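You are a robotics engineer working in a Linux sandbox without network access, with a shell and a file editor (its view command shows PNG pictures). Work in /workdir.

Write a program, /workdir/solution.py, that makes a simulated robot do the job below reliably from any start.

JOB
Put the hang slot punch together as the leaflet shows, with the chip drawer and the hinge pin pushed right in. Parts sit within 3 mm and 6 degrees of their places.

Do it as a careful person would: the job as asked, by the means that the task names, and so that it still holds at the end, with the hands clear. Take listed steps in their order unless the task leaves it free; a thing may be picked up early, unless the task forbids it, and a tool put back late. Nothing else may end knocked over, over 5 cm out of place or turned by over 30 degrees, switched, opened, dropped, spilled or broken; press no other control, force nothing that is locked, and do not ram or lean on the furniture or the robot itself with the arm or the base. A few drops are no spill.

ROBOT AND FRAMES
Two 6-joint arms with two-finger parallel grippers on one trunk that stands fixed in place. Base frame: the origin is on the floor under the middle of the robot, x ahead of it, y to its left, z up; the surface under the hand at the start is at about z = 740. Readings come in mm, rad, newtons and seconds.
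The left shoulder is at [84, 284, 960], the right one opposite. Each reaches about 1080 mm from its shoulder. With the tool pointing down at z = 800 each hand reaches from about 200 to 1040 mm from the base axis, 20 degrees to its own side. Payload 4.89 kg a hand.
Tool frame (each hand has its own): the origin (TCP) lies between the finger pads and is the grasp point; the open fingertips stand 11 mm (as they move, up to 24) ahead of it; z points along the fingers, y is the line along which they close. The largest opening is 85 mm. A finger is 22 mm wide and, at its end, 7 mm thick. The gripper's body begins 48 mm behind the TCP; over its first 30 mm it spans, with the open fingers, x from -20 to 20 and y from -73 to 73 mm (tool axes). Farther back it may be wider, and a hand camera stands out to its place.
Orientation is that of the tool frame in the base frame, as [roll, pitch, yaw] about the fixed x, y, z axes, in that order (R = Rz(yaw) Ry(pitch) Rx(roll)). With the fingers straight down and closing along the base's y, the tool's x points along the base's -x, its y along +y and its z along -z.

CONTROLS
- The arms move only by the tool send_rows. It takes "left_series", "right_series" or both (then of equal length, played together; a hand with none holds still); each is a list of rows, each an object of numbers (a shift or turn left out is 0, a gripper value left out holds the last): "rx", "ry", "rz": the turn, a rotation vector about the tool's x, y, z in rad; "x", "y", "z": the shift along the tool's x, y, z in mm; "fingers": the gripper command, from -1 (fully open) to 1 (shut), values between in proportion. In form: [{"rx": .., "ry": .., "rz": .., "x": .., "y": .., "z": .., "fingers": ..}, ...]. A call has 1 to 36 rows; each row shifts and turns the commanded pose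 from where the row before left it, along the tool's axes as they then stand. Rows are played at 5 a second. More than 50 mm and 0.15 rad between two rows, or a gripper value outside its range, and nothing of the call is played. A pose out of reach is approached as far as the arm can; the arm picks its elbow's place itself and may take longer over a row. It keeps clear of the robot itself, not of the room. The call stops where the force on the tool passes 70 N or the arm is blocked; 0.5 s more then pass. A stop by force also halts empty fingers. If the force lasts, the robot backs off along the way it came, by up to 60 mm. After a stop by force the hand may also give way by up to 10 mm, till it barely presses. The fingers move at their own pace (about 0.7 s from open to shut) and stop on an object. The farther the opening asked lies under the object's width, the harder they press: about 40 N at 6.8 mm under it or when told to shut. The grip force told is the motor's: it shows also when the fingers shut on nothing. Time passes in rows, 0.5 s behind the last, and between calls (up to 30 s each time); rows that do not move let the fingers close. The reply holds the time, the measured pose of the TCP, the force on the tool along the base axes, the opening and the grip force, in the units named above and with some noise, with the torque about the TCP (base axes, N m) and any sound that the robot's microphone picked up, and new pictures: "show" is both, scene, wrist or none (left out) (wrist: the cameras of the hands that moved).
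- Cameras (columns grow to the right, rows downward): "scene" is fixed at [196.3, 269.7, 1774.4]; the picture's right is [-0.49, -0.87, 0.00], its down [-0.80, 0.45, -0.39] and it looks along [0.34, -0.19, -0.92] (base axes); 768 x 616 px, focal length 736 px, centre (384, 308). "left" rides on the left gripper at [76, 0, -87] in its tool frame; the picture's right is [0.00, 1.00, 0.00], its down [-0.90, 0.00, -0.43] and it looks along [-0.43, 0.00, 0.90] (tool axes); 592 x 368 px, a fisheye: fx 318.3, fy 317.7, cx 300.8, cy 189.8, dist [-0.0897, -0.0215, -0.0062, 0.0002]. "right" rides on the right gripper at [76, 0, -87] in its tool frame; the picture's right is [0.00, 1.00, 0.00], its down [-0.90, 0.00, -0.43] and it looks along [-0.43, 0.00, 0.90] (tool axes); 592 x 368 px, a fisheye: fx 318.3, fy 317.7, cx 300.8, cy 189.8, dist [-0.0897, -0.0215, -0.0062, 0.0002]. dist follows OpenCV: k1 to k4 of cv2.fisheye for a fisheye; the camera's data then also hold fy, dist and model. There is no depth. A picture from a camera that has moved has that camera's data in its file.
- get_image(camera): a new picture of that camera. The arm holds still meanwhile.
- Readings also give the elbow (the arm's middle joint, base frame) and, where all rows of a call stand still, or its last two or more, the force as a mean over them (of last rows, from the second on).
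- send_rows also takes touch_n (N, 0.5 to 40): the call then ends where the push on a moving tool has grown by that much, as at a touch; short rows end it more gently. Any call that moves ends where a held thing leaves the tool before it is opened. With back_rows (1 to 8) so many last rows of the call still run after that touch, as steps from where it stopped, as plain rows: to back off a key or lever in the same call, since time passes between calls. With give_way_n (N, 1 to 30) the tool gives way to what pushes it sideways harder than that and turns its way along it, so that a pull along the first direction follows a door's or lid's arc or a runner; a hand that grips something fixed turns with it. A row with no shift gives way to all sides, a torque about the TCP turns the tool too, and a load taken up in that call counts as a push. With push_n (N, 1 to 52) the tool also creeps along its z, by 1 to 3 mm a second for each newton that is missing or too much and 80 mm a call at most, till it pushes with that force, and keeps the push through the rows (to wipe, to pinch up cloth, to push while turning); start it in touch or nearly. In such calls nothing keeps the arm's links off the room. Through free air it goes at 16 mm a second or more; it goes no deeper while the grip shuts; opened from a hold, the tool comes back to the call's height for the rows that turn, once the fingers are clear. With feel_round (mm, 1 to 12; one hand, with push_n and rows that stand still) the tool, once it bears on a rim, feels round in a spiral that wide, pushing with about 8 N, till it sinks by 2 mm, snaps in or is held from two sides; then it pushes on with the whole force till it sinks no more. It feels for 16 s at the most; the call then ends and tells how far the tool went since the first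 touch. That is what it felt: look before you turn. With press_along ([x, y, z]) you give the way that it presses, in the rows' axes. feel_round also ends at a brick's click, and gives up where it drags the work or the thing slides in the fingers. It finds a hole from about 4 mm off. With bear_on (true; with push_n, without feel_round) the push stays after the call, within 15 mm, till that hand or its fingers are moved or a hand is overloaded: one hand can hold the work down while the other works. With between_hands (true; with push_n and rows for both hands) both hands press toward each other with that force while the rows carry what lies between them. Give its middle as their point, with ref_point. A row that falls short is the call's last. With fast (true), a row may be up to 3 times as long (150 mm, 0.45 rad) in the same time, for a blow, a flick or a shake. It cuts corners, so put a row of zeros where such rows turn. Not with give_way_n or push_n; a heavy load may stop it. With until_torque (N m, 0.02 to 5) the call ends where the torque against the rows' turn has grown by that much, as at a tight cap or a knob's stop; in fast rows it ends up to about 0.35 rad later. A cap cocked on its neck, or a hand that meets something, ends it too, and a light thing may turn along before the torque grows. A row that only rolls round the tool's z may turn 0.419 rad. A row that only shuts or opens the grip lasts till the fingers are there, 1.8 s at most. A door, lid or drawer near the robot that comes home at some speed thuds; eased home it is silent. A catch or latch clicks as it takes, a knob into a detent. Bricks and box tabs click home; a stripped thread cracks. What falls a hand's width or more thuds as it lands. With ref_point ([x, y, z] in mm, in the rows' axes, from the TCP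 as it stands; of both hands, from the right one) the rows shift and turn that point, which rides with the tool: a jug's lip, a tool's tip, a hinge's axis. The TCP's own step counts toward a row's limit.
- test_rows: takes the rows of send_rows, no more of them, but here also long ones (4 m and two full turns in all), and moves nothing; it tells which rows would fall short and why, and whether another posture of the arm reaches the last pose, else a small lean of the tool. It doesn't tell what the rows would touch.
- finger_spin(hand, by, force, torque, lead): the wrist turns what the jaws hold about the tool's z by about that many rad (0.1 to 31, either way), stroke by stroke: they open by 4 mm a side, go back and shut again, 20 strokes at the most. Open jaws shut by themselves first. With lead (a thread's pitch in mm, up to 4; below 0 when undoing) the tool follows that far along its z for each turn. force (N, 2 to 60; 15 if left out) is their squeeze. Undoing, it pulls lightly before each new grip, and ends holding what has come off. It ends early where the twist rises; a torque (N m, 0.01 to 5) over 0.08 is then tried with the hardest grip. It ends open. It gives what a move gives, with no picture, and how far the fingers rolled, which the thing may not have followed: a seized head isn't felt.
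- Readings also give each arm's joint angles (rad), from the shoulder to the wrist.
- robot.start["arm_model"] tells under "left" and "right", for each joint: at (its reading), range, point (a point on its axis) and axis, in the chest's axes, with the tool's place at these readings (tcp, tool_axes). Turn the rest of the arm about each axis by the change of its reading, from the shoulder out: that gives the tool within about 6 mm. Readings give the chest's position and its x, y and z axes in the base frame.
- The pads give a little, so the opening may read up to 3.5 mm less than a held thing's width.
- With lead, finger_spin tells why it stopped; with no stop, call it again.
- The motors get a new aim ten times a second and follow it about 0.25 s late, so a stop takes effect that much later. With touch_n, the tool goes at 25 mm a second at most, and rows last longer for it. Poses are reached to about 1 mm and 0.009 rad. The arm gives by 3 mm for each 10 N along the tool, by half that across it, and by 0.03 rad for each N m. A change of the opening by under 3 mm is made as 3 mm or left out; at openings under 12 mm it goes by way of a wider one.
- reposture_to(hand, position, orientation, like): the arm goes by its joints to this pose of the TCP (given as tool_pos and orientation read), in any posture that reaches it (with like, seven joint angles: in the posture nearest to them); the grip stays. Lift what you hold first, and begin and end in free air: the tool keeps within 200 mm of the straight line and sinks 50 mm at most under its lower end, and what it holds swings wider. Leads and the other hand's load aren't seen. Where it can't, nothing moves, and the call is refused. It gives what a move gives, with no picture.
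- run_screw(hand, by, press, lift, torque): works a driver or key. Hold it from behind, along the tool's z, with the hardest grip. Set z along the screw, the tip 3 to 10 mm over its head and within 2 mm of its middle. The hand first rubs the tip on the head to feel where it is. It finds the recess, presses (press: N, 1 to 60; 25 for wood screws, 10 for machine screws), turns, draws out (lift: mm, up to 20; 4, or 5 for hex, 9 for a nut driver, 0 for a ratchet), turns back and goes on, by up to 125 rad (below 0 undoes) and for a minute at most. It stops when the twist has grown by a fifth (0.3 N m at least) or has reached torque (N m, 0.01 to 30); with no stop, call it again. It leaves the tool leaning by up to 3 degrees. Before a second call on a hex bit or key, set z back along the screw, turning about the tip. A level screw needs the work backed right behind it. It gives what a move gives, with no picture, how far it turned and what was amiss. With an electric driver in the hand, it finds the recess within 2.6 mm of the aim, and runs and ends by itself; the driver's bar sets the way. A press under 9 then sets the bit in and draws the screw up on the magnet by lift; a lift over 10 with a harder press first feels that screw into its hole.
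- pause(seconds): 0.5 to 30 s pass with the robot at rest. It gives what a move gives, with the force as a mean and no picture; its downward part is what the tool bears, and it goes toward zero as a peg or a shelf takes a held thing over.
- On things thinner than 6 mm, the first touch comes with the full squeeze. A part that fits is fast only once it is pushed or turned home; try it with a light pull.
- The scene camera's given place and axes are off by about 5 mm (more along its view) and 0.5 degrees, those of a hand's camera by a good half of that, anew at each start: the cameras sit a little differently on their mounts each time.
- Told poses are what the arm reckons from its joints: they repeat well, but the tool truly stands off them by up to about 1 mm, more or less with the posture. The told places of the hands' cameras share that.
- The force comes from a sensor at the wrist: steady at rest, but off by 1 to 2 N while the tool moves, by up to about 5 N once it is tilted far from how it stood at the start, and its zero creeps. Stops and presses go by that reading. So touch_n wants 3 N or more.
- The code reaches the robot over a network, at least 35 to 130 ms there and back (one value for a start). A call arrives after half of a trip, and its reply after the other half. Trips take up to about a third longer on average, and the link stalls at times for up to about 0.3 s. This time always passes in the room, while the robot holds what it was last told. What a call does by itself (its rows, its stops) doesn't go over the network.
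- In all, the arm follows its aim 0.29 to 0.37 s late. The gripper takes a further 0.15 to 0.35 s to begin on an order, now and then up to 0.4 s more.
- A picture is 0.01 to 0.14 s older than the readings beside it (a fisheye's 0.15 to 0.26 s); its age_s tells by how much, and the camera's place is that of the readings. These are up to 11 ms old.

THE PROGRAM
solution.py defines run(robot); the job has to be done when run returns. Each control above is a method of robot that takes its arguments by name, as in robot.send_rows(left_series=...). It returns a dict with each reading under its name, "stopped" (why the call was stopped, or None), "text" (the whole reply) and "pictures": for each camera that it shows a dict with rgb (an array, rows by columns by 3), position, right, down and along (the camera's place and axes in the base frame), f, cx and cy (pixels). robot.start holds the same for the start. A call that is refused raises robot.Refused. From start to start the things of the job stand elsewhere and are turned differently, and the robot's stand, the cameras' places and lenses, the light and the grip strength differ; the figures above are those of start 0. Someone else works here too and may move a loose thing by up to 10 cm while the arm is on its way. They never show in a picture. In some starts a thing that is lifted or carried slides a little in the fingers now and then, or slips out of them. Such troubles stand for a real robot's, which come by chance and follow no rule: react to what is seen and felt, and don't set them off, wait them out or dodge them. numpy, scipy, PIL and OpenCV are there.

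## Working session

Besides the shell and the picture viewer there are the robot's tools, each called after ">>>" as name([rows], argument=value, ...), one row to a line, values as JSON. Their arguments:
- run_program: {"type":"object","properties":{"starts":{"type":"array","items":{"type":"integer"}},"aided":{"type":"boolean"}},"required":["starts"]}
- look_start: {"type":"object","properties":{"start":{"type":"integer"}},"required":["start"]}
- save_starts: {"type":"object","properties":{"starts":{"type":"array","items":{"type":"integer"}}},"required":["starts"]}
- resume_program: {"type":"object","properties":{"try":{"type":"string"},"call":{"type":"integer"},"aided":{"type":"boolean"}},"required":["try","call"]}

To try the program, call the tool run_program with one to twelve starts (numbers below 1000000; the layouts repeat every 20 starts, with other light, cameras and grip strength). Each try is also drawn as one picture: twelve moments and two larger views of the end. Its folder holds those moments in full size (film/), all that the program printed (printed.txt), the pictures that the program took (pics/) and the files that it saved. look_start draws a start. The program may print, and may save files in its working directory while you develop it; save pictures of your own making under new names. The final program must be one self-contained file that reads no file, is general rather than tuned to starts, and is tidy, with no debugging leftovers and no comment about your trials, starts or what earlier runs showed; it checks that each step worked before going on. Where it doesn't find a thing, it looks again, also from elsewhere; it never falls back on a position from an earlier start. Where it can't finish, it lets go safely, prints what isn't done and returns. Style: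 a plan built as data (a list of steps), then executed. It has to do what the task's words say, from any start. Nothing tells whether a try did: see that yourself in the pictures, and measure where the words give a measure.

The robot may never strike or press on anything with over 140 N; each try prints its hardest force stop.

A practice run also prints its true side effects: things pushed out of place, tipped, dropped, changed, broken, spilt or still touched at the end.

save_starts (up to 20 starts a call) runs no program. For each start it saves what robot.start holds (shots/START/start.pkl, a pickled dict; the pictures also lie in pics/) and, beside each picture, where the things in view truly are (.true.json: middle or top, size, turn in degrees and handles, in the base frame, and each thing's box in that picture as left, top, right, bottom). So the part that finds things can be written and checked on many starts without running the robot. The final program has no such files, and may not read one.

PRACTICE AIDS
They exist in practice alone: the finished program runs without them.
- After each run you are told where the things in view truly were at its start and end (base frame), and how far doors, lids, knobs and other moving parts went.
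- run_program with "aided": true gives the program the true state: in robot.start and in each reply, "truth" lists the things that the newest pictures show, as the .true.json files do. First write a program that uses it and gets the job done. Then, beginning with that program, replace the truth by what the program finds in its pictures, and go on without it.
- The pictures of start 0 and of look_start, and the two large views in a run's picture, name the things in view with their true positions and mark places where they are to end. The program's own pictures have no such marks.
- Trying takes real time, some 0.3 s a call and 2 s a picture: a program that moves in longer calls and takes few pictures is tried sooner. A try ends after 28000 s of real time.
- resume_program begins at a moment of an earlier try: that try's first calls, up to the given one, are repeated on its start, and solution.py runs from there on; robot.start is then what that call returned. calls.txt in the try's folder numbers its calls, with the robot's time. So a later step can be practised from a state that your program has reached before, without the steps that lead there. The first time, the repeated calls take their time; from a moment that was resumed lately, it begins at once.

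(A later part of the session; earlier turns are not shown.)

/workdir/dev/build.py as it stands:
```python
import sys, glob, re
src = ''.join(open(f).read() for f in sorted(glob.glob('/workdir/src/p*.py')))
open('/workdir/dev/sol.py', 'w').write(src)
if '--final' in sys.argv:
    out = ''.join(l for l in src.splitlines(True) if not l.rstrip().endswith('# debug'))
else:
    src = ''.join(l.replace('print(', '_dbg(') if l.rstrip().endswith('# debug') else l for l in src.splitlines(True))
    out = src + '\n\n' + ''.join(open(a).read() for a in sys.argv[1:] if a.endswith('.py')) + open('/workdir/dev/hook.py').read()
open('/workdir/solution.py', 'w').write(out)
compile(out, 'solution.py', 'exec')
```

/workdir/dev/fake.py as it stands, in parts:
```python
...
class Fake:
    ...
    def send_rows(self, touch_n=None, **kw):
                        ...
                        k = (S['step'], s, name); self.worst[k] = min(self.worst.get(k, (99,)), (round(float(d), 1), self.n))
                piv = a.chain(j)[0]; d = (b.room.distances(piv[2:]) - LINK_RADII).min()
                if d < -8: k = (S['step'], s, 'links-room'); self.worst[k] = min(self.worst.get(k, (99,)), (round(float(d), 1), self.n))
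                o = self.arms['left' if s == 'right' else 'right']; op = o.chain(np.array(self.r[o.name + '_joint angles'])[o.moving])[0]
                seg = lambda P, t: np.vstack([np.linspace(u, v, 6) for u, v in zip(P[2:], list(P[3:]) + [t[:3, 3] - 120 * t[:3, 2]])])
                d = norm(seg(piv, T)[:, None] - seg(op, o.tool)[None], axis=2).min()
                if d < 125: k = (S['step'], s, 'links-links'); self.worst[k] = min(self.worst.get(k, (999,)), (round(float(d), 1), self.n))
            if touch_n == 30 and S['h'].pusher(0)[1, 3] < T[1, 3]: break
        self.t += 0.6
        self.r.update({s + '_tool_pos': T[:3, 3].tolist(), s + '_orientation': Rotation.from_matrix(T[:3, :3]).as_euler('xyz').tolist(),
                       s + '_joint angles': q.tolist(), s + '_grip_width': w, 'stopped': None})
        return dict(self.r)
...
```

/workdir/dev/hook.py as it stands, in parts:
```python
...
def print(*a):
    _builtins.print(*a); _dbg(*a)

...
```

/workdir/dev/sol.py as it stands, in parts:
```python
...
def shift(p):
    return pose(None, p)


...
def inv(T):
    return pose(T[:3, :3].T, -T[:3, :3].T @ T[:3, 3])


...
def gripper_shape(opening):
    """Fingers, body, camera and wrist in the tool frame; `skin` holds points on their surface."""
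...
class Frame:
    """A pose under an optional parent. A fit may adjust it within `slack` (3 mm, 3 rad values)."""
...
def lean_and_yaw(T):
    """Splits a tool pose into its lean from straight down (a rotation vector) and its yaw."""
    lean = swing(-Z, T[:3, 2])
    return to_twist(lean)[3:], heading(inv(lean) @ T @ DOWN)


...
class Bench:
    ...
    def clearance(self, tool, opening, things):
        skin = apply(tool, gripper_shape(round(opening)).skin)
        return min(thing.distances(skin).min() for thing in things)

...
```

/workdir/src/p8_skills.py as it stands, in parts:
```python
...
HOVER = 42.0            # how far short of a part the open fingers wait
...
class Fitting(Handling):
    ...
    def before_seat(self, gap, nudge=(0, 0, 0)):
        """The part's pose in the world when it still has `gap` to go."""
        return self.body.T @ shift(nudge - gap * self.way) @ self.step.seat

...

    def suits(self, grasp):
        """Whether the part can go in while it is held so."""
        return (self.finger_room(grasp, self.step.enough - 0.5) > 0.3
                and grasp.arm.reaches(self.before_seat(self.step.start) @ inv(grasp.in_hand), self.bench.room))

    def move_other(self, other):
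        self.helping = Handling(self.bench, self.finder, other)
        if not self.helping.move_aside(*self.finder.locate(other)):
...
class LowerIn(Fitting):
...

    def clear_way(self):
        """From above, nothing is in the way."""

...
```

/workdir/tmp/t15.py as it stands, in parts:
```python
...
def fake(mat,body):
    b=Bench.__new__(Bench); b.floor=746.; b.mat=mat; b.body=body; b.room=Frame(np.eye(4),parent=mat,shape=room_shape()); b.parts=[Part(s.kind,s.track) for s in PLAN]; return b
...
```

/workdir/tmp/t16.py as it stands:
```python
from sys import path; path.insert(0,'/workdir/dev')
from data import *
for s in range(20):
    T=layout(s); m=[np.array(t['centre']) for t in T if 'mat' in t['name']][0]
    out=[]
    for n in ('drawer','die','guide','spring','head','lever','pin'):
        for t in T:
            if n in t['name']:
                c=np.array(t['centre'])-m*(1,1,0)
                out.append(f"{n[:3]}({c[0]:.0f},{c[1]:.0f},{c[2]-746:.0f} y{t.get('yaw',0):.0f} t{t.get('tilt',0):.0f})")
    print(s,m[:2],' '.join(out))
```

```bash
cd /workdir && export OMP_NUM_THREADS=1 OPENBLAS_NUM_THREADS=1; python3 tmp/t16.py; python3 dev/fake.py 0 1 -v | head -22;  python3 dev/fake.py 0 14 -v | head -22; python3 dev/fake.py 0 11 -v | grep -A12 '== return'
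```

```text
0 [532.  84.] dra(-124,-184,8 y89 t0) die(-88,170,10 y-90 t0) gui(26,170,11 y-90 t0) spr(-21,310,8 y81 t0) spr(111,152,8 y-48 t0) hea(19,435,2 y13 t33) lev(120,-98,7 y109 t8) pin(-124,-300,5 y-80 t3)
1 [482. -16.] dra(-163,-243,8 y151 t0) die(-88,170,10 y-90 t0) gui(26,170,11 y-90 t0) spr(-134,352,8 y14 t0) spr(68,327,8 y-172 t0) hea(92,210,8 y-175 t33) lev(-108,20,7 y118 t8) pin(31,-321,5 y-106 t3)
2 [432. -16.] dra(59,-115,8 y-8 t0) die(-88,170,10 y-90 t0) gui(26,170,11 y-90 t0) spr(-148,271,8 y-158 t0) spr(9,100,8 y32 t0) hea(-39,368,8 y-40 t33) lev(-107,21,7 y68 t8) pin(-104,-119,5 y-53 t3)
3 [532. -16.] dra(-50,-194,8 y-21 t0) die(-88,170,10 y-90 t0) gui(26,170,11 y-90 t0) spr(-50,385,8 y-132 t0) spr(-163,66,8 y-98 t0) hea(87,95,8 y-19 t33) lev(118,-115,7 y-39 t8) pin(17,-305,5 y-9 t3)
4 [482. -16.] dra(-146,-262,8 y-167 t0) die(-88,170,10 y-90 t0) gui(26,170,11 y-90 t0) spr(-48,4,8 y-171 t0) spr(-117,101,8 y9 t0) hea(-107,296,8 y124 t33) lev(-168,-152,7 y6 t8) pin(71,-322,5 y178 t9)
5 [582.  84.] dra(-86,-198,8 y-116 t0) die(-88,170,10 y-90 t0) gui(26,170,11 y-90 t0) spr(-164,23,8 y-39 t0) spr(101,298,8 y-68 t0) hea(7,408,7 y-66 t37) lev(52,-204,15 y179 t3) pin(3,-352,5 y126 t3)
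6 [482.  84.] dra(-60,-106,8 y96 t0) die(-88,170,10 y-90 t0) gui(26,170,11 y-90 t0) spr(-17,172,8 y8 t0) spr(132,59,8 y-45 t0) hea(-173,107,8 y-179 t34) lev(-98,-416,5 y-76 t11) pin(-143,-195,3 y176 t15)
7 [532.  34.] dra(0,-309,8 y-60 t0) die(-88,170,10 y-90 t0) gui(26,170,11 y-90 t0) spr(139,84,8 y32 t0) spr(1,289,8 y-61 t0) hea(-176,1,6 y105 t41) lev(-88,-159,7 y147 t8) pin(-59,-398,3 y-89 t3)
8 [432. -16.] dra(-38,-121,8 y-144 t0) die(-88,170,10 y-90 t0) gui(26,170,11 y-90 t0) spr(-168,173,8 y43 t0) spr(-60,19,8 y100 t0) hea(149,99,8 y-131 t33) lev(131,-133,7 y-171 t8) pin(-41,-268,5 y137 t3)
9 [432.  34.] dra(-100,-120,8 y69 t0) die(-88,170,10 y-90 t0) gui(26,170,11 y-90 t0) spr(-51,334,8 y-164 t0) spr(-128,258,8 y-117 t0) hea(29,384,8 y-92 t33) lev(25,-284,7 y-75 t8) pin(-143,-364,5 y43 t3)
10 [532.  84.] dra(-127,-231,8 y-140 t0) die(-88,170,10 y-90 t0) gui(26,170,11 y-90 t0) spr(9,344,8 y107 t0) spr(44,102,8 y128 t0) hea(-82,303,19 y-79 t4) lev(-90,-421,4 y1 t12) pin(70,-284,5 y-116 t9)
11 [532. -16.] dra(-121,-96,8 y4 t0) die(-88,170,10 y-90 t0) gui(26,170,11 y-90 t0) spr(-91,71,8 y132 t0) spr(0,413,-1 y0 t90) hea(72,296,8 y-104 t33) lev(120,135,7 y36 t8) pin(-64,-160,5 y30 t3)
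12 [482.  84.] dra(-138,-266,8 y-97 t0) die(-88,170,10 y-90 t0) gui(26,170,11 y-90 t0) spr(-63,78,8 y27 t0) spr(-107,299,8 y-71 t0) hea(63,327,8 y-47 t33) lev(13,-268,7 y75 t8) pin(18,-365,5 y-179 t3)
13 [532. -16.] dra(52,-288,8 y-6 t0) die(-88,170,10 y-90 t0) gui(26,170,11 y-90 t0) spr(118,277,8 y-63 t0) spr(-85,229,8 y-101 t0) hea(12,358,8 y-123 t33) lev(-120,-48,7 y83 t8) pin(-106,-405,3 y169 t134)
14 [382. -16.] dra(-155,-124,8 y142 t0) die(-88,170,10 y-90 t0) gui(26,170,11 y-90 t0) spr(3,92,8 y53 t0) spr(33,352,8 y66 t0) hea(98,293,8 y-28 t33) lev(124,-195,7 y124 t8) pin(-6,-216,5 y-16 t3)
15 [482.  34.] dra(-173,-248,8 y-119 t11) die(-88,170,10 y-90 t0) gui(26,170,11 y-90 t0) spr(10,294,8 y47 t0) spr(-36,345,8 y119 t0) hea(-91,42,8 y9 t33) lev(-95,-366,7 y94 t8) pin(15,-292,5 y168 t3)
16 [532. -16.] dra(-39,-216,8 y-88 t0) die(-88,170,10 y-90 t0) gui(26,170,11 y-90 t0) spr(-114,226,8 y-1 t0) spr(128,267,8 y7 t0) hea(-32,417,5 y-142 t25) lev(-5,-112,7 y-112 t8) pin(-80,-376,5 y-21 t3)
17 [532. 134.] dra(-149,-289,8 y75 t0) die(-88,170,10 y-90 t0) gui(26,170,11 y-90 t0) spr(-68,59,8 y-117 t0) spr(-148,162,8 y180 t0) hea(118,307,8 y-65 t33) lev(-51,-407,6 y85 t12) pin(-10,-328,5 y-168 t3)
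18 [532. -16.] dra(-136,-183,8 y-17 t0) die(-88,170,10 y-90 t0) gui(26,170,11 y-90 t0) spr(-33,141,8 y115 t0) spr(71,152,8 y22 t0) hea(92,347,8 y-31 t33) lev(-20,-385,7 y63 t8) pin(-44,-275,5 y17 t9)
19 [432.  84.] dra(94,-269,8 y108 t0) die(-88,170,10 y-90 t0) gui(26,170,11 y-90 t0) spr(78,307,8 y132 t0) spr(94,347,8 y-136 t0) hea(-105,-22,8 y-102 t33) lev(-112,-142,7 y54 t8) pin(-128,-393,5 y3 t3)
START 1
== looking round
mount left [0. 0. 0. 0. 0. 0.] body [524. -16. 746.   0.   0.   0.] [0.8 0.8 0.8 0.8]
mount right [0. 0. 0. 0. 0. 0.] body [524. -16. 746.   0.   0.   0.] [0.8 0.8 0.8 0.8]
== chip drawer
found chip drawer [ 319. -259.  754.] [0. 0. 1.] -119 [1. 1.] 0.8
   grasp cost 29.1
pick right [ 289.3 -242.5  771.1] [0.15 0.27 0.  ] 151 (0, -81, 9) 35.8 moved [ 0. -0.  0.] [0.8 0.8 0.8]
grip 20.8 0.0 [0. 0. 0.] [ 0. -0.  0. -0.  0.  0.]
  measure [0.8 0.8] slip [0. 0. 0. 0. 0. 0.] body [0.8 0.8] [524. -16. 746.   0.   0.   0.]
  off [ 0.  4. -4. -0.  0. -0.] left [-0. -0.  0.  0. -0.  0.]
  measure [0.8 0.8] slip [0. 0. 0. 0. 0. 0.] body [0.8 0.8] [524. -16. 746.   0.   0.   0.]
  off [ 0.  0. -0. -0.  0. -0.] left [-0. -0.  0.  0. -0.  0.]
  gap 71.0 force [0. 0. 0.] [0. 0. 0.] free
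  gap 63.0 force [0. 0. 0.] [0. 0. 0.] free
  gap 7.0 force [0. 0. 0.] [0. 0. 0.] free
  push 0.7 [0. 0. 0.] [0. 0. 0.] [503.9         41.96368331 779.31515053] None
  inspect chip drawer [0.8  0.72 0.72 0.72 0.72 0.72] [0. 0. 0. 0. 0. 0.] [0.8 0.8] [524. -16. 746.   0.   0.   0.]
== die plate
found die plate [394. 154. 756.] [0. 0. 1.] 0 [1. 1.] 0.8
   grasp cost 0.0
pick left [394. 154. 772.] [0. 0. 0.] 0 (-13, 0, 2) 71 moved [0. 0. 0.] [0.8 0.8 0.8]
START 14
== looking round
mount left [0. 0. 0. 0. 0. 0.] body [424. -16. 746.   0.   0.   0.] [0.8 0.8 0.8 0.8]
mount right [0. 0. 0. 0. 0. 0.] body [424. -16. 746.   0.   0.   0.] [0.8 0.8 0.8 0.8]
== chip drawer
   lane return spring 8.0
found return spring [385.  76. 754.] [0. 0. 1.] 143 [1. 1.] 0.8
   grasp cost 0.0
pick left [385.   76.  774.9] [0. 0. 0.] -7 (0, 0, 9) 25.6 moved [0. 0. 0.] [0.8 0.8 0.8]
grip 10.6 0.0 [0. 0. 0.] [ 0. -0.  0.  0.  0. -0.]
set down return spring [392. 234. 746.] 0.0
   lane slot punch lever 29.0
found chip drawer [ 227. -140.  754.] [0. 0. 1.] -128 [1. 1.] 0.8
   grasp cost 6.6
pick right [ 194.5 -114.6  771.8] [-0.06 -0.08  0.  ] 142 (0, -81, 9) 35.8 moved [-0.  0.  0.] [0.8 0.8 0.8]
grip 20.8 0.1 [0. 0. 0.] [-0.  0.  0. -0.  0.  0.]
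  measure [0.8 0.8] slip [0. 0. 0. 0. 0. 0.] body [0.8 0.8] [424. -16. 746.   0.   0.   0.]
  off [-0.  4. -4. -0. -0.  0.] left [ 0.  0.  0.  0.  0. -0.]
  measure [0.8 0.8] slip [0. 0. 0. 0. 0. 0.] body [0.8 0.8] [424. -16. 746.   0.   0.   0.]
  off [-0. -0. -0. -0. -0.  0.] left [ 0.  0.  0.  0.  0. -0.]
  gap 71.0 force [0. 0. 0.] [0. 0. 0.] free
  gap 63.0 force [0. 0. 0.] [0. 0. 0.] free
== return spring
found return spring [441.  55. 754.] [0. 0. 1.] -138 [1. 1.] 0.8
   grasp cost 0.0
pick left [441.   55.  774.9] [0. 0. 0.] -3 (0, 0, 9) 25.6 moved [-0. -0.  0.] [0.8 0.8 0.8]
grip 10.6 0.0 [0. 0. 0.] [-0.  0.  0. -0. -0.  0.]
  measure [0.8 0.8 0.8] slip [0. 0. 0. 0. 0. 0.] body [0.8 0.8] [574. -16. 746.   0.   0.   0.]
  off [ 0.  0. -8.  0. -0. -0.] left [-0. -0.  0. -0.  0.  0.]
  gap 19.0 force [0. 0. 0.] [0. 0. 0.] free
  gap -2.0 force [0. 0. 0.] [0. 0. 0.] free
  inspect return spring [0.8  0.72 0.72 0.72 0.72 0.72] [0. 0. 0. 0. 0. 0.] [0.8 0.8] [574. -16. 746.   0.   0.   0.]
== return spring
found return spring [532. 397. 745.] [-1.  0.  0.] 90 [1. 1.] 0.8
   grasp cost 99.0
pick left [532.  383.1 764.1] [ 0.94 -0.    0.  ] -90 (0, 0, 9) 25.6 moved [ 0. -0.  0.] [0.8 0.8 0.8]
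grip 10.6 0.0 [0. 0. 0.] [ 0.  0.  0. -0.  0. -0.]
  measure [0.8 0.8 0.8] slip [0. 0. 0. 0. 0. 0.] body [0.8 0.8] [574. -16. 746.   0.   0.   0.]
  off [-0.  0. -8.  0. -0. -0.] left [ 0. -0.  0. -0.  0.  0.]
  gap 19.0 force [0. 0. 0.] [0. 0. 0.] free
  gap -2.0 force [0. 0. 0.] [0. 0. 0.] free
  inspect return spring [0.8  0.72 0.72 0.72 0.72 0.72] [0. 0. 0. 0. 0. 0.] [0.8 0.8] [574. -16. 746.   0.   0.   0.]
== punch head
found punch head [604. 280. 754.] [-0.545  0.     0.839] -14 [1. 1.] 0.8
   grasp cost 8.4
```

```bash
cd /workdir && export OMP_NUM_THREADS=1 OPENBLAS_NUM_THREADS=1; python3 - <<'E'
import re
s=open('dev/fake.py').read()
s=s.replace("        self.t += 0.6\n","        self.t += 0.6\n        if '-c' in sys.argv: builtins.print('      call', self.n, s, len(rows), T[:3, 3].round(), np.round(lean_and_yaw(T)[0], 2), round(lean_and_yaw(T)[1]), round(w), touch_n)\n")
open('dev/fake.py','w').write(s)
E
python3 dev/fake.py 0 1 -v -c | head -70
```

```text
START 1
== looking round
      call 1 left 6 [ 430.  334. 1046.] [0. 0. 0.] 0 85 None
      call 2 right 9 [ 430. -366. 1046.] [0. 0. 0.] 0 85 None
      call 3 left 13 [506. -16. 927.] [-0.    0.17  0.  ] 0 85 None
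      call 4 left 5 [518. -16. 865.] [0. 0. 0.] 0 85 None
      call 5 left 7 [558. -16. 858.] [-0.    0.49  0.  ] 0 85 None
      call 6 left 22 [521.  16. 859.] [-0.31 -0.03  0.  ] -85 85 None
      call 7 left 27 [525. -15. 865.] [-0.08  0.04  0.  ] 60 85 None
mount left [0. 0. 0. 0. 0. 0.] body [524. -16. 746.   0.   0.   0.] [0.8 0.8 0.8 0.8]
      call 8 left 14 [ 430.  334. 1046.] [ 0. -0.  0.] 0 85 None
      call 9 right 16 [518. -16. 865.] [0. 0. 0.] 0 85 None
      call 10 right 7 [558. -16. 858.] [-0.    0.49  0.  ] 0 85 None
      call 11 right 22 [521. -48. 859.] [ 0.31 -0.03  0.  ] 85 85 None
      call 12 right 27 [525. -17. 865.] [0.08 0.04 0.  ] -60 85 None
mount right [0. 0. 0. 0. 0. 0.] body [524. -16. 746.   0.   0.   0.] [0.8 0.8 0.8 0.8]
      call 13 right 28 [482. -82. 947.] [-0.26 -0.    0.  ] 90 85 None
      call 14 right 7 [ 482. -252.  947.] [-0.26  0.    0.  ] 90 85 None
      call 15 right 7 [ 482. -422.  947.] [-0.26  0.    0.  ] 90 85 None
      call 16 right 20 [ 430. -366. 1046.] [ 0. -0.  0.] 0 85 None
      call 17 left 20 [482.  50. 947.] [ 0.26 -0.    0.  ] -90 85 None
      call 18 left 7 [482. 220. 947.] [ 0.26 -0.    0.  ] -90 85 None
      call 19 left 7 [482. 390. 947.] [ 0.26 -0.    0.  ] -90 85 None
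== chip drawer
      call 20 left 20 [ 430.  334. 1046.] [ 0. -0.  0.] 0 85 None
      call 21 right 17 [ 314. -253.  829.] [-0.07 -0.06  0.  ] -50 85 None
      call 22 right 23 [ 306. -295.  881.] [ 0.08 -0.03  0.  ] 70 85 None
found chip drawer [ 319. -259.  754.] [0. 0. 1.] -119 [1. 1.] 0.8
   grasp cost 29.1
      call 23 right 20 [ 301. -249.  811.] [0.15 0.27 0.  ] 151 36 None
pick right [ 289.3 -242.5  771.1] [0.15 0.27 0.  ] 151 (0, -81, 9) 35.8 moved [ 0. -0.  0.] [0.8 0.8 0.8]
      call 24 right 9 [ 291. -243.  777.] [0.15 0.27 0.  ] 151 36 8
      call 25 right 4 [ 289. -243.  771.] [0.15 0.27 0.  ] 151 36 8
      call 26 right 2 [ 289. -243.  771.] [0.15 0.27 0.  ] 151 36 None
      call 27 right 1 [ 289. -243.  771.] [0.15 0.27 0.  ] 151 21 None
grip 20.8 0.0 [0. 0. 0.] [ 0. -0.  0. -0.  0.  0.]
      call 28 right 36 [ 469. -161.  857.] [-0.24  0.04  0.  ] -51 21 None
      call 29 right 10 [ 504. -146.  803.] [-0.31 -0.    0.  ] -90 21 None
      call 30 right 6 [ 504. -146.  778.] [-0.31 -0.    0.  ] -90 21 10
      call 31 left 18 [421.  19. 881.] [-0.35 -0.35  0.  ] -45 85 None
  measure [0.8 0.8] slip [0. 0. 0. 0. 0. 0.] body [0.8 0.8] [524. -16. 746.   0.   0.   0.]
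      call 32 right 2 [ 504. -142.  774.] [-0.31 -0.    0.  ] -90 21 None
  off [ 0.  4. -4. -0.  0. -0.] left [-0. -0.  0.  0. -0.  0.]
  measure [0.8 0.8] slip [0. 0. 0. 0. 0. 0.] body [0.8 0.8] [524. -16. 746.   0.   0.   0.]
      call 33 right 2 [ 504. -142.  774.] [-0.31 -0.    0.  ] -90 21 None
  off [ 0.  0. -0. -0.  0. -0.] left [-0. -0.  0.  0. -0.  0.]
      call 34 left 15 [504.  53. 779.] [-0.38  0.    0.  ] -90 10 None
      call 35 left 6 [504.  42. 779.] [-0.38  0.    0.  ] -90 10 6
      call 36 right 5 [ 504. -133.  774.] [-0.31 -0.    0.  ] -90 21 10
  gap 71.0 force [0. 0. 0.] [0. 0. 0.] free
      call 37 right 10 [ 504. -125.  774.] [-0.31 -0.    0.  ] -90 21 10
  gap 63.0 force [0. 0. 0.] [0. 0. 0.] free
      call 38 right 27 [504. -69. 774.] [-0.31 -0.    0.  ] -90 21 16
  gap 7.0 force [0. 0. 0.] [0. 0. 0.] free
      call 39 right 1 [504. -69. 774.] [-0.31 -0.    0.  ] -90 32 None
      call 40 right 5 [504. -56. 814.] [-0.31 -0.    0.  ] -90 32 None
      call 41 right 2 [504. -81. 814.] [-0.31 -0.    0.  ] -90 32 None
      call 42 right 35 [ 504. -109.  776.] [ 0.26 -0.    0.  ] 90 0 None
      call 43 right 4 [504. -97. 776.] [ 0.26 -0.    0.  ] 90 0 15
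      call 44 right 31 [504. -85. 776.] [ 0.26 -0.    0.  ] 90 0 30.0
  push 0.7 [0. 0. 0.] [0. 0. 0.] [503.9         41.96368331 779.31515053] None
      call 45 right 11 [ 504. -132.  776.] [ 0.26 -0.    0.  ] 90 0 None
      call 46 right 6 [ 504. -109.  776.] [ 0.26 -0.    0.  ] 90 0 None
      call 47 left 4 [504.  57. 779.] [-0.38  0.    0.  ] -90 10 None
      call 48 right 15 [490. -76. 848.] [ 0.06 -0.07  0.  ] 40 85 None
      call 49 left 19 [368.  -1. 905.] [-0.21 -0.44  0.  ] -25 85 None
  inspect chip drawer [0.8  0.72 0.72 0.72 0.72 0.72] [0. 0. 0. 0. 0. 0.] [0.8 0.8] [524. -16. 746.   0.   0.   0.]
== die plate
      call 50 right 13 [ 430. -366. 1046.] [ 0. -0.  0.] 0 85 None
      call 51 left 12 [389. 160. 831.] [-0.07 -0.06  0.  ] -50 85 NoneTraceback (most recent call last):
  File "/workdir/dev/fake.py", line 130, in <module>
    sol.run(r)
    ~~~~~~~^^^
  File "/workdir/dev/sol.py", line 1809, in run
    while to_do and persist(to_do[0].part.name, to_do[0].attempt, to_do[0].recover, ATTEMPTS):
                    ~~~~~~~^^^^^^^^^^^^^^^^^^^^^^^^^^^^^^^^^^^^^^^^^^^^^^^^^^^^^^^^^^^^^^^^^^
  File "/workdir/dev/sol.py", line 1785, in persist
    action()
    ~~~~~~^^
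  File "/workdir/dev/fake.py", line 113, in att
    def att(s): S['step'] = s.part.name.split()[-1]; S['h'] = s; _att(s)
                                                                 ~~~~^^^
  File "/workdir/dev/sol.py", line 1651, in attempt
    self.insert()
    ~~~~~~~~~~~^^
  File "/workdir/dev/sol.py", line 1621, in insert
    if self.go_in() < step.enough:
       ~~~~~~~~~~^^
  File "/workdir/dev/sol.py", line 1717, in go_in
    return self.advance([(step.start - 9, 3, step.touch), (step.start - 17, 1.0, step.touch), (short, 2.2, 16)])
           ~~~~~~~~~~~~^^^^^^^^^^^^^^^^^^^^^^^^^^^^^^^^^^^^^^^^^^^^^^^^^^^^^^^^^^^^^^^^^^^^^^^^^^^^^^^^^^^^^^^^^
  File "/workdir/dev/sol.py", line 1608, in advance
    free = arm.move(shift((self.offset()[0] - gap) * way) @ arm.aim, pace=pace, touch_n=force)
  File "/workdir/dev/sol.py", line 806, in move
    stopped = self.send(rows, **options)
  File "/workdir/dev/sol.py", line 789, in send
    reply = self.robot.send_rows(**{self.name + '_series': rows}, **options)
  File "/workdir/dev/fake.py", line 49, in send_rows
    if '-c' in sys.argv: builtins.print('      call', self.n, s, len(rows), T[:3, 3].round(), np.round(lean_and_yaw(T)[0], 2), round(lean_and_yaw(T)[1]), round(w), touch_n)
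                         ~~~~~~~~~~~~~~^^^^^^^^^^^^^^^^^^^^^^^^^^^^^^^^^^^^^^^^^^^^^^^^^^^^^^^^^^^^^^^^^^^^^^^^^^^^^^^^^^^^^^^^^^^^^^^^^^^^^^^^^^^^^^^^^^^^^^^^^^^^^^^^^^^^^
BrokenPipeError: [Errno 32] Broken pipe
```

```bash
cd /workdir && export OMP_NUM_THREADS=1 OPENBLAS_NUM_THREADS=1; python3 - <<'E'
s=open('src/p8_skills.py').read()
s=s.replace('''    def clear_way(self):
        """Moves other parts out''','''    def suits(self, grasp):
        backer, tool = Frame(self.backer(0), shape=gripper_shape(10)), self.before_seat(7) @ inv(grasp.in_hand)
        return super().suits(grasp) and all(
            self.bench.clearance(tool @ shift(-back * Z), grasp.opening, [backer]) > 12 for back in (0, HOVER))

    def clear_way(self):
        """Moves other parts out''')
open('src/p8_skills.py','w').write(s)
E
python3 dev/build.py; (timeout 550 python3 dev/fake.py 1 > tmp/f1.txt 2>&1 &  timeout 550 python3 dev/fake.py 2 -t > tmp/f2.txt 2>&1; wait); cat tmp/f1.txt; echo; echo TUMBLED; cat tmp/f2.txt
```

```text
START 0
  calls 181 pics 77 time 499 cpu 11 grasp 1.4 
      ('lever', 'right', 'slot punch lever') (-6.7, 135) 
      ('lever', 'right', 'room') (0.5, 140)
START 1
       grasp cost 62.2
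  calls 180 pics 77 time 498 cpu 15 grasp 2.6 
      ('plate', 'left', 'slot punch body') (-1.3, 63)
START 2
  calls 182 pics 77 time 497 cpu 18 grasp 5.2
START 3
  calls 181 pics 77 time 489 cpu 10 grasp 1.2 
      ('lever', 'right', 'slot punch lever') (-4.9, 136)
START 4
       grasp cost inf
    no grasp chip drawer right grip_cost [-152. -327.    8.] [0. 0. 1.] -80
    set down chip drawer [ 412. -216.  746.] 3.0
  calls 194 pics 80 time 535 cpu 12 grasp 1.6
START 5
    set down slot punch lever [ 662. -206.  746.] 1.0
  calls 193 pics 80 time 523 cpu 13 grasp 4.2
START 6
  calls 180 pics 77 time 500 cpu 11 grasp 2.6
START 7
       grasp cost 61.8
  calls 178 pics 77 time 498 cpu 11 grasp 1.4 
      ('plate', 'left', 'slot punch body') (-1.3, 63)
START 8
       grasp cost 61.5
       grasp cost inf
    no grasp punch head left grip_cost [214.  98.  97.] [-0.54  0.    0.84] -54
       grasp cost inf
    no grasp punch head right grip_cost [214.  98.  97.] [-0.54  0.    0.84] -54
       grasp cost inf
    no grasp punch head left tilt_cost [214.  98.  97.] [-0.54  0.    0.84] -54
       grasp cost inf
    no grasp punch head right tilt_cost [214.  98.  97.] [-0.54  0.    0.84] -54
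    punch head: the fingers cannot get at the punch head
       grasp cost inf
    no grasp punch head left grip_cost [214.  98.  97.] [-0.54  0.    0.84] -54
       grasp cost inf
    no grasp punch head right grip_cost [214.  98.  97.] [-0.54  0.    0.84] -54
       grasp cost inf
    no grasp punch head left tilt_cost [214.  98.  97.] [-0.54  0.    0.84] -54
       grasp cost inf
    no grasp punch head right tilt_cost [214.  98.  97.] [-0.54  0.    0.84] -54
    punch head: the fingers cannot get at the punch head
       grasp cost inf
    no grasp punch head left grip_cost [214.  98.  97.] [-0.54  0.    0.84] -54
       grasp cost inf
    no grasp punch head right grip_cost [214.  98.  97.] [-0.54  0.    0.84] -54
       grasp cost inf
    no grasp punch head left tilt_cost [214.  98.  97.] [-0.54  0.    0.84] -54
       grasp cost inf
    no grasp punch head right tilt_cost [214.  98.  97.] [-0.54  0.    0.84] -54
    punch head: the fingers cannot get at the punch head
       grasp cost inf
    no grasp punch head left grip_cost [214.  98.  97.] [-0.54  0.    0.84] -54
       grasp cost inf
    no grasp punch head right grip_cost [214.  98.  97.] [-0.54  0.    0.84] -54
       grasp cost inf
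    no grasp punch head left tilt_cost [214.  98.  97.] [-0.54  0.    0.84] -54
       grasp cost inf
    no grasp punch head right tilt_cost [214.  98.  97.] [-0.54  0.    0.84] -54
    punch head: the fingers cannot get at the punch head
       grasp cost inf
    no grasp punch head left grip_cost [214.  98.  97.] [-0.54  0.    0.84] -54
       grasp cost inf
    no grasp punch head right grip_cost [214.  98.  97.] [-0.54  0.    0.84] -54
       grasp cost inf
    no grasp punch head left tilt_cost [214.  98.  97.] [-0.54  0.    0.84] -54
       grasp cost inf
    no grasp punch head right tilt_cost [214.  98.  97.] [-0.54  0.    0.84] -54
    punch head: the fingers cannot get at the punch head
       grasp cost inf
    no grasp punch head left grip_cost [214.  98.  97.] [-0.54  0.    0.84] -54
       grasp cost inf
    no grasp punch head right grip_cost [214.  98.  97.] [-0.54  0.    0.84] -54
       grasp cost inf
    no grasp punch head left tilt_cost [214.  98.  97.] [-0.54  0.    0.84] -54
       grasp cost inf
    no grasp punch head right tilt_cost [214.  98.  97.] [-0.54  0.    0.84] -54
    punch head: the fingers cannot get at the punch head
       grasp cost inf
    no grasp punch head left grip_cost [214.  98.  97.] [-0.54  0.    0.84] -54
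       grasp cost inf
    no grasp punch head right grip_cost [214.  98.  97.] [-0.54  0.    0.84] -54
       grasp cost inf
    no grasp punch head left tilt_cost [214.  98.  97.] [-0.54  0.    0.84] -54
       grasp cost inf
    no grasp punch head right tilt_cost [214.  98.  97.] [-0.54  0.    0.84] -54
    punch head: the fingers cannot get at the punch head
    Not done: punch head, slot punch lever, hinge pin
  calls 129 pics 66 time 354 cpu 47 grasp 2.4 
      ('plate', 'left', 'slot punch body') (-1.3, 63)
START 9
  calls 178 pics 77 time 488 cpu 11 grasp 2.5
START 10
  calls 178 pics 77 time 486 cpu 11 grasp 3.5
START 11
       grasp cost 92.2
  calls 179 pics 77 time 495 cpu 7 grasp 0.5 
      ('spring', 'left', 'guide block') (-4.3, 112)
START 12
  calls 180 pics 77 time 494 cpu 14 grasp 2.5
START 13
       grasp cost 133.4
  calls 179 pics 77 time 501 cpu 9 grasp 2.8 
      ('plate', 'left', 'slot punch body') (-1.3, 63)
START 14
    set down return spring [392. 234. 746.] 0.0
  calls 195 pics 80 time 536 cpu 7 grasp 1.3 
      ('lever', 'right', 'slot punch lever') (1.5, 149)
START 15
       grasp cost inf
    no grasp chip drawer right grip_cost [-192. -310.    8.] [0. 0. 1.] -25
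    set down chip drawer [ 392. -146.  746.] 3.0
       grasp cost 110.5
  calls 196 pics 80 time 551 cpu 16 grasp 7.5
START 16
    set down slot punch lever [ 612. -326.  746.] 1.0
  calls 192 pics 80 time 516 cpu 12 grasp 2.1
START 17
       grasp cost 74.8
  calls 183 pics 77 time 496 cpu 10 grasp 1.1 
      ('head', 'left', 'punch head') (-0.1, 120)
START 18
  calls 181 pics 77 time 492 cpu 14 grasp 6.0
START 19
  calls 181 pics 77 time 494 cpu 7 grasp 0.4

TUMBLED
START 0
       grasp cost inf
    no grasp guide block left grip_cost [ 86. 194.  29.] [ 0. -1.  0.] -47
       grasp cost inf
    no grasp guide block right grip_cost [ 86. 194.  29.] [ 0. -1.  0.] -47
       grasp cost 75.4
    set down guide block [612. 364. 746.] 18.5
       grasp cost inf
    no grasp punch head left grip_cost [ 60. 485.  17.] [ 0.   -0.91  0.42] -19
       grasp cost inf
    no grasp punch head right grip_cost [ 60. 485.  17.] [ 0.   -0.91  0.42] -19
       grasp cost 102.2
    set down punch head [592. 374. 746.] 40.5
  calls 205 pics 83 time 560 cpu 11 grasp 0.4 
      ('plate', 'left', 'slot punch body') (-4.0, 64) 
      ('plate', 'left', 'chip drawer') (-1.7, 64) 
      ('block', 'left', 'room') (-1.9, 76) 
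      ('head', 'left', 'room') (-2.0, 138) 
      ('lever', 'right', 'slot punch lever') (-4.8, 160) 
      ('lever', 'right', 'room') (2.7, 165)
START 1
       grasp cost inf
    no grasp chip drawer right grip_cost [-226. -258.    2.] [-0.  0. -1.] 176
       grasp cost 240.3
    set down chip drawer [ 392. -206.  746.] 75.5
       grasp cost inf
    no grasp guide block left grip_cost [ 76. 128.  29.] [ 0. -1.  0.] 165
       grasp cost inf
    no grasp guide block right grip_cost [ 76. 128.  29.] [ 0. -1.  0.] 165
    set down guide block [502. 274. 746.] 9.5
       grasp cost 108.1
       grasp cost inf
    no grasp slot punch lever left grip_cost [-101.   85.   12.] [-0.  0. -1.] 154
       grasp cost inf
    no grasp slot punch lever right grip_cost [-101.   85.   12.] [-0.  0. -1.] 154
       grasp cost 240.0
    set down slot punch lever [542. 274. 746.] 71.0
  calls 217 pics 86 time 616 cpu 16 grasp 0.9 
      ('block', 'left', 'guide block') (11.4, 81) 
      ('block', 'left', 'room') (-2.0, 88) 
      ('spring', 'left', 'room') (4.5, 125) 
      ('spring', 'left', 'guide block') (-4.5, 136) 
      ('lever', 'left', 'room') (-14.4, 168)
START 2
       grasp cost inf
    no grasp chip drawer right grip_cost [ -2. -92.   8.] [-0.  0. -1.] -66
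       grasp cost 246.8
    set down chip drawer [ 462. -316.  746.] 85.0
       grasp cost 175.1
       grasp cost inf
    no grasp punch head left grip_cost [ 19. 339.  19.] [-0.17  0.   -0.98] -123
       grasp cost inf
    no grasp punch head right grip_cost [ 19. 339.  19.] [-0.17  0.   -0.98] -123
       grasp cost 176.6
    set down punch head [492. 274. 746.] 66.5
  calls 205 pics 83 time 571 cpu 11 grasp 0.8 
      ('plate', 'left', 'slot punch body') (-1.8, 76) 
      ('block', 'left', 'slot punch body') (-1.9, 92)
START 3
       grasp cost inf
    no grasp chip drawer right grip_cost [ -86. -140.    8.] [-0.  0. -1.] 31
       grasp cost 239.5
    set down chip drawer [ 442. -206.  746.] 75.5
       grasp cost 91.9
  calls 192 pics 80 time 541 cpu 13 grasp 1.0 
      ('spring', 'left', 'guide block') (-4.3, 107)
START 4
       grasp cost 71.3
       grasp cost 64.3
       grasp cost inf
    no grasp return spring left grip_cost [-180.   87.   -0.] [-1.  0.  0.] -117
       grasp cost inf
    no grasp return spring right grip_cost [-180.   87.   -0.] [-1.  0.  0.] -117
       grasp cost 115.5
    set down return spring [552. 284. 746.] 33.7
  calls 195 pics 80 time 542 cpu 27 grasp 9.8 
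      ('plate', 'left', 'slot punch body') (-1.2, 63) 
      ('spring', 'left', 'room') (-28.6, 110)
START 5
    set down slot punch lever [ 662. -206.  746.] 1.0
       grasp cost inf
    no grasp chip drawer right grip_cost [-149. -183.    8.] [-0.  0. -1.] 34
       grasp cost 239.4
    set down chip drawer [ 492. -106.  746.] 75.0
       grasp cost inf
    no grasp guide block left grip_cost [-25. 129.   5.] [-0.  0. -1.] 162
       grasp cost inf
    no grasp guide block right grip_cost [-25. 129.   5.] [-0.  0. -1.] 162
       grasp cost 258.9
    set down guide block [612. 344. 746.] 94.9
       grasp cost inf
    no grasp guide block left grip_cost [ 30. 260.  23.] [-1. -0.  0.] 0
       grasp cost inf
    no grasp guide block right grip_cost [ 30. 260.  23.] [-1. -0.  0.] 0
    set down guide block [612. 344. 746.] 13.8
       grasp cost 90.4
       grasp cost inf
    no grasp punch head left grip_cost [-33. 357.  23.] [ 0.   -0.91  0.42] 129
       grasp cost inf
    no grasp punch head right grip_cost [-33. 357.  23.] [ 0.   -0.91  0.42] 129
    set down punch head [642. 374. 746.] 25.3
  calls 239 pics 92 time 654 cpu 16 grasp 1.4 
      ('block', 'left', 'room') (-8.0, 92) 
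      ('spring', 'left', 'guide block') (-4.3, 143)
START 6
       grasp cost inf
    no grasp chip drawer right grip_cost [-110.  -64.   18.] [1. 0. 0.] 179
       grasp cost 122.9
    set down chip drawer [ 522. -216.  746.] 36.0
       grasp cost inf
    no grasp die plate left grip_cost [-116.  229.   12.] [ 0.   -0.37  0.93] 141
       grasp cost inf
    no grasp slot punch lever right grip_cost [-154. -383.   28.] [ 0. -1.  0.] -121
       grasp cost inf
    no grasp slot punch lever left grip_cost [-154. -383.   28.] [ 0. -1.  0.] -121
       grasp cost 123.7
    set down slot punch lever [ 512. -216.  746.] 37.6
       grasp cost 61.4
  calls 207 pics 83 time 566 cpu 21 grasp 4.6 
      ('drawer', 'right', 'room') (-4.6, 31) 
      ('plate', 'right', 'slot punch body') (-1.9, 76) 
      ('pin', 'left', 'other hand') (11.5, 184)
START 7
       grasp cost 128.6
       grasp cost inf
    no grasp return spring left grip_cost [83. 51.  6.] [-1.  0.  0.] 37
       grasp cost inf
    no grasp return spring right grip_cost [83. 51.  6.] [-1.  0.  0.] 37
       grasp cost inf
    no grasp return spring left tilt_cost [83. 51.  6.] [-1.  0.  0.] 37
       grasp cost inf
    no grasp return spring right tilt_cost [83. 51.  6.] [-1.  0.  0.] 37
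    return spring: the fingers cannot get at the return spring
       grasp cost inf
    no grasp return spring left grip_cost [83. 51.  6.] [-1.  0.  0.] 37
       grasp cost inf
    no grasp return spring right grip_cost [83. 51.  6.] [-1.  0.  0.] 37
       grasp cost inf
    no grasp return spring left tilt_cost [83. 51.  6.] [-1.  0.  0.] 37
       grasp cost inf
    no grasp return spring right tilt_cost [83. 51.  6.] [-1.  0.  0.] 37
    return spring: the fingers cannot get at the return spring
       grasp cost inf
    no grasp return spring left grip_cost [83. 51.  6.] [-1.  0.  0.] 37
       grasp cost inf
    no grasp return spring right grip_cost [83. 51.  6.] [-1.  0.  0.] 37
       grasp cost inf
    no grasp return spring left tilt_cost [83. 51.  6.] [-1.  0.  0.] 37
       grasp cost inf
    no grasp return spring right tilt_cost [83. 51.  6.] [-1.  0.  0.] 37
    return spring: the fingers cannot get at the return spring
       grasp cost inf
    no grasp return spring left grip_cost [83. 51.  6.] [-1.  0.  0.] 37
       grasp cost inf
    no grasp return spring right grip_cost [83. 51.  6.] [-1.  0.  0.] 37
       grasp cost inf
    no grasp return spring left tilt_cost [83. 51.  6.] [-1.  0.  0.] 37
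       grasp cost inf
    no grasp return spring right tilt_cost [83. 51.  6.] [-1.  0.  0.] 37
    return spring: the fingers cannot get at the return spring
       grasp cost inf
    no grasp return spring left grip_cost [83. 51.  6.] [-1.  0.  0.] 37
       grasp cost inf
    no grasp return spring right grip_cost [83. 51.  6.] [-1.  0.  0.] 37
       grasp cost inf
    no grasp return spring left tilt_cost [83. 51.  6.] [-1.  0.  0.] 37
       grasp cost inf
    no grasp return spring right tilt_cost [83. 51.  6.] [-1.  0.  0.] 37
    return spring: the fingers cannot get at the return spring
       grasp cost inf
    no grasp return spring left grip_cost [83. 51.  6.] [-1.  0.  0.] 37
       grasp cost inf
    no grasp return spring right grip_cost [83. 51.  6.] [-1.  0.  0.] 37
       grasp cost inf
    no grasp return spring left tilt_cost [83. 51.  6.] [-1.  0.  0.] 37
       grasp cost inf
    no grasp return spring right tilt_cost [83. 51.  6.] [-1.  0.  0.] 37
    return spring: the fingers cannot get at the return spring
       grasp cost inf
    no grasp return spring left grip_cost [83. 51.  6.] [-1.  0.  0.] 37
       grasp cost inf
    no grasp return spring right grip_cost [83. 51.  6.] [-1.  0.  0.] 37
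       grasp cost inf
    no grasp return spring left tilt_cost [83. 51.  6.] [-1.  0.  0.] 37
       grasp cost inf
    no grasp return spring right tilt_cost [83. 51.  6.] [-1.  0.  0.] 37
    return spring: the fingers cannot get at the return spring
    Not done: return spring, return spring, punch head, slot punch lever, hinge pin
  calls 98 pics 52 time 313 cpu 181 grasp 17.9 
      ('plate', 'left', 'slot punch body') (-4.0, 63) 
      ('plate', 'left', 'chip drawer') (-1.7, 63) 
      ('block', 'left', 'slot punch body') (-1.9, 80)
START 8
       grasp cost 93.5
       grasp cost inf
    no grasp punch head left grip_cost [165.  36.  38.] [0.99 0.   0.1 ] -104
       grasp cost inf
    no grasp punch head right grip_cost [165.  36.  38.] [0.99 0.   0.1 ] -104
       grasp cost 266.5
    set down punch head [492. 274. 746.] 93.5
       grasp cost inf
    no grasp punch head left grip_cost [ 60. 290.  23.] [ 0.99 -0.    0.1 ] -150
       grasp cost inf
    no grasp punch head right grip_cost [ 60. 290.  23.] [ 0.99 -0.    0.1 ] -150
       grasp cost 109.2
    set down punch head [492. 274. 746.] 36.5
  calls 206 pics 83 time 577 cpu 8 grasp 1.1 
      ('plate', 'left', 'slot punch body') (-1.9, 64) 
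      ('spring', 'left', 'guide block') (-4.5, 114) 
      ('head', 'left', 'room') (-3.3, 122) 
      ('head', 'left', 'punch head') (11.3, 132) 
      ('lever', 'right', 'slot punch lever') (-0.4, 161) 
      ('lever', 'right', 'room') (6.1, 166)
START 9
       grasp cost 60.9
       grasp cost inf
    no grasp return spring left grip_cost [ 10. 311.   6.] [-1.  0.  0.] -163
       grasp cost 97.3
       grasp cost 90.2
       grasp cost inf
    no grasp slot punch lever right grip_cost [  89. -271.   28.] [0. 1. 0.] 8
       grasp cost inf
    no grasp slot punch lever left grip_cost [  89. -271.   28.] [0. 1. 0.] 8
       grasp cost 118.1
    set down slot punch lever [ 462. -266.  746.] 35.1
       grasp cost inf
    no grasp hinge pin right grip_cost [-207. -373.   11.] [0.   0.24 0.97] -101
    set down hinge pin [ 462. -266.  746.] 6.5
  calls 208 pics 83 time 585 cpu 12 grasp 2.9 
      ('plate', 'left', 'slot punch body') (-2.4, 63) 
      ('spring', 'right', 'other hand') (-15.8, 86) 
      ('spring', 'right', 'mat') (10.9, 87) 
      ('spring', 'right', 'guide block') (-4.5, 99) 
      ('spring', 'left', 'guide block') (-4.3, 116) 
      ('pin', 'right', 'room') (-1.3, 174)
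START 10
       grasp cost inf
    no grasp chip drawer right grip_cost [-153. -290.    8.] [-0.  0. -1.] 149
       grasp cost 239.5
    set down chip drawer [ 442. -106.  746.] 75.0
       grasp cost inf
    no grasp guide block left grip_cost [ 86. 145.  29.] [0. 1. 0.] 152
       grasp cost inf
    no grasp guide block right grip_cost [ 86. 145.  29.] [0. 1. 0.] 152
    set down guide block [612. 364. 746.] 9.5
       grasp cost inf
    no grasp punch head left grip_cost [-146.  312.   23.] [0.99 0.   0.1 ] -119
       grasp cost inf
    no grasp punch head right grip_cost [-146.  312.   23.] [0.99 0.   0.1 ] -119
       grasp cost 101.7
    set down punch head [592. 374. 746.] 30.5
  calls 216 pics 86 time 596 cpu 6 grasp 0.2 
      ('plate', 'left', 'slot punch body') (-1.8, 75) 
      ('block', 'left', 'room') (-1.4, 87)
START 11
       grasp cost 108.5
       grasp cost 93.5
       grasp cost inf
    no grasp punch head left grip_cost [ 78. 231.  23.] [0.99 0.   0.1 ] 164
       grasp cost inf
    no grasp punch head right grip_cost [ 78. 231.  23.] [0.99 0.   0.1 ] 164
       grasp cost 122.3
    set down punch head [592. 274. 746.] 42.5
  calls 193 pics 80 time 548 cpu 6 grasp 0.8 
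      ('plate', 'left', 'slot punch body') (-3.7, 64) 
      ('spring', 'left', 'room') (-19.9, 85) 
      ('spring', 'left', 'guide block') (-4.5, 113) 
      ('lever', 'left', 'slot punch lever') (-4.5, 148) 
      ('lever', 'left', 'room') (3.1, 153)
START 12
       grasp cost 100.9
  calls 180 pics 77 time 506 cpu 6 grasp 1.7 
      ('plate', 'left', 'slot punch body') (-1.8, 63) 
      ('spring', 'left', 'guide block') (-3.9, 112)
START 13
       grasp cost inf
    no grasp chip drawer right grip_cost [  34. -350.    8.] [-0.  0. -1.] 146
       grasp cost 239.4
    set down chip drawer [ 562. -316.  746.] 75.0
       grasp cost 100.0
       grasp cost inf
    no grasp guide block left grip_cost [ 63. 116.  23.] [1. 0. 0.] -149
       grasp cost inf
    no grasp guide block right grip_cost [ 63. 116.  23.] [1. 0. 0.] -149
    set down guide block [552. 234. 746.] 18.5
       grasp cost 97.3
       grasp cost 91.3
  calls 205 pics 83 time 588 cpu 7 grasp 1.0 
      ('drawer', 'right', 'room') (-7.1, 23) 
      ('plate', 'left', 'slot punch body') (-1.9, 75) 
      ('block', 'left', 'room') (-2.0, 87) 
      ('spring', 'left', 'guide block') (-4.5, 120)
START 14
    set down return spring [392. 234. 746.] 0.0
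       grasp cost 64.0
       grasp cost 66.9
       grasp cost 74.9
       grasp cost 102.9
       grasp cost inf
    no grasp punch head left grip_cost [144. 339.  19.] [-0.17  0.   -0.98] 117
       grasp cost inf
    no grasp punch head right grip_cost [144. 339.  19.] [-0.17  0.   -0.98] 117
       grasp cost 191.9
    set down punch head [442. 274. 746.] 78.5
       grasp cost inf
    no grasp punch head left grip_cost [ 60. 290.  19.] [-0.17  0.   -0.98] -150
       grasp cost inf
    no grasp punch head right grip_cost [ 60. 290.  19.] [-0.17  0.   -0.98] -150
       grasp cost 165.3
    set down punch head [442. 274. 746.] 54.5
  calls 216 pics 86 time 581 cpu 7 grasp 0.6 
      ('plate', 'left', 'slot punch body') (-2.0, 75) 
      ('spring', 'left', 'room') (3.4, 114) 
      ('spring', 'left', 'guide block') (-4.1, 125) 
      ('head', 'left', 'room') (-1.8, 150)
START 15
       grasp cost 129.7
       grasp cost 103.0
       grasp cost inf
    no grasp slot punch lever right grip_cost [ -30. -373.   28.] [ 0. -1.  0.] -176
       grasp cost inf
    no grasp slot punch lever left grip_cost [ -30. -373.   28.] [ 0. -1.  0.] -176
       grasp cost 118.1
    set down slot punch lever [ 392. -146.  746.] 35.1
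  calls 196 pics 80 time 556 cpu 6 grasp 0.4 
      ('plate', 'left', 'slot punch body') (-1.9, 63) 
      ('block', 'left', 'slot punch body') (-1.9, 81) 
      ('spring', 'left', 'guide block') (-4.5, 115)
START 16
    set down slot punch lever [ 612. -326.  746.] 1.0
       grasp cost 101.2
  calls 193 pics 80 time 539 cpu 6 grasp 0.9 
      ('plate', 'left', 'slot punch body') (-1.9, 75)
START 17
       grasp cost 67.6
       grasp cost inf
    no grasp guide block left grip_cost [ -4. 112.  29.] [0. 1. 0.] 78
       grasp cost inf
    no grasp guide block right grip_cost [ -4. 112.  29.] [0. 1. 0.] 78
    set down guide block [552. 394. 746.] 9.5
       grasp cost 90.1
       grasp cost inf
    no grasp punch head left grip_cost [137. 245.  23.] [0.   0.91 0.42] 68
       grasp cost inf
    no grasp punch head right grip_cost [137. 245.  23.] [0.   0.91 0.42] 68
       grasp cost 66.8
    set down punch head [592. 424. 746.] 34.6
  calls 204 pics 83 time 562 cpu 8 grasp 0.8 
      ('plate', 'left', 'slot punch body') (-2.4, 63) 
      ('block', 'left', 'room') (-10.8, 68) 
      ('spring', 'left', 'guide block') (-4.3, 124)
START 18
       grasp cost inf
    no grasp chip drawer right grip_cost [-189. -220.   18.] [1. 0. 0.] 108
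       grasp cost 120.1
    set down chip drawer [ 622. -296.  746.] 36.0
       grasp cost 89.7
       grasp cost 65.5
       grasp cost 149.3
       grasp cost inf
    no grasp punch head left grip_cost [129. 401.  19.] [-0.17  0.   -0.98] -97
       grasp cost inf
    no grasp punch head right grip_cost [129. 401.  19.] [-0.17  0.   -0.98] -97
       grasp cost 205.2
    set down punch head [592. 274. 746.] 84.5
       grasp cost inf
    no grasp punch head left grip_cost [ 60. 290.  19.] [-0.17  0.   -0.98] 150
       grasp cost inf
    no grasp punch head right grip_cost [ 60. 290.  19.] [-0.17  0.   -0.98] 150
       grasp cost 166.3
    set down punch head [592. 274. 746.] 57.5
       grasp cost inf
    no grasp slot punch lever right grip_cost [  -6. -322.   28.] [0. 1. 0.] -169
       grasp cost inf
    no grasp slot punch lever left grip_cost [  -6. -322.   28.] [0. 1. 0.] -169
       grasp cost 118.1
    set down slot punch lever [ 622. -296.  746.] 35.1
       grasp cost 62.4
  calls 231 pics 89 time 650 cpu 13 grasp 2.0 
      ('drawer', 'right', 'room') (-4.6, 31) 
      ('plate', 'left', 'slot punch body') (-1.9, 75) 
      ('spring', 'left', 'slot punch body') (2.6, 115) 
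      ('spring', 'left', 'guide block') (-4.1, 126) 
      ('head', 'left', 'room') (10.2, 144)
START 19
       grasp cost 69.8
       grasp cost inf
    no grasp guide block left grip_cost [ 90. 180.   5.] [-0.  0. -1.] 169
       grasp cost inf
    no grasp guide block right grip_cost [ 90. 180.   5.] [-0.  0. -1.] 169
       grasp cost 265.6
    set down guide block [452. 344. 746.] 98.5
       grasp cost inf
    no grasp guide block left grip_cost [ 20. 260.  23.] [1. 0. 0.] 25
       grasp cost 159.4
       grasp cost 142.9
  calls 197 pics 80 time 559 cpu 8 grasp 0.9 
      ('plate', 'left', 'slot punch body') (-1.9, 64) 
      ('block', 'left', 'room') (-12.2, 76) 
      ('block', 'right', 'mat') (7.8, 83) 
      ('block', 'right', 'slot punch body') (-1.9, 94) 
      ('spring', 'left', 'guide block') (-4.1, 129)
```

```bash
cd /workdir && ls runs runs/009_start1; tail -5 runs/009_start1/printed.txt; tail -3 runs/009_start1/calls.txt; python3 dev/build.py; free -m
```

```text
runs:
002_start0
003_start13
004_start13
005_start13
006_start13
007_start13
008_start0
008_start10
008_start11
008_start6
009_start0
009_start1
009_start11
009_start2

runs/009_start1:
calls.txt
film
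film.png
log.pkl
pics
printed.txt
solution.py
  off [ 0.388  0.719  1.707 -0.038  0.005  0.003] left [-0.312  0.641 -0.161  0.    -0.001 -0.004]
  gap 5.0 force [ 1.  -0.6 -0.2] [ 1.3 -0.6  0.6] False
  push 7.5 [ 2.5 -1.8 -0.4] [0.6 2.3 0.1] [566.9  51.3 824.4] stopped in row 23 (right hand): the force on the tool changed by as much as was asked; the commanded pose now lies on the row's line, as far along as the tool got
  inspect hinge pin [0.78 0.84] [-0.195  0.139 -1.175 -0.054 -0.001 -0.045] [0.63 0.6 ] [523.37   -6.096 746.218   0.     -0.      0.043]
cpu 70 pictures 94
312 691.2 s send_rows
313 694.5 s send_rows
314 695.6 s send_rows
               total        used        free      shared  buff/cache   available
Mem:            3984         288        3741          13         157        3696
Swap:              0           0           0
```

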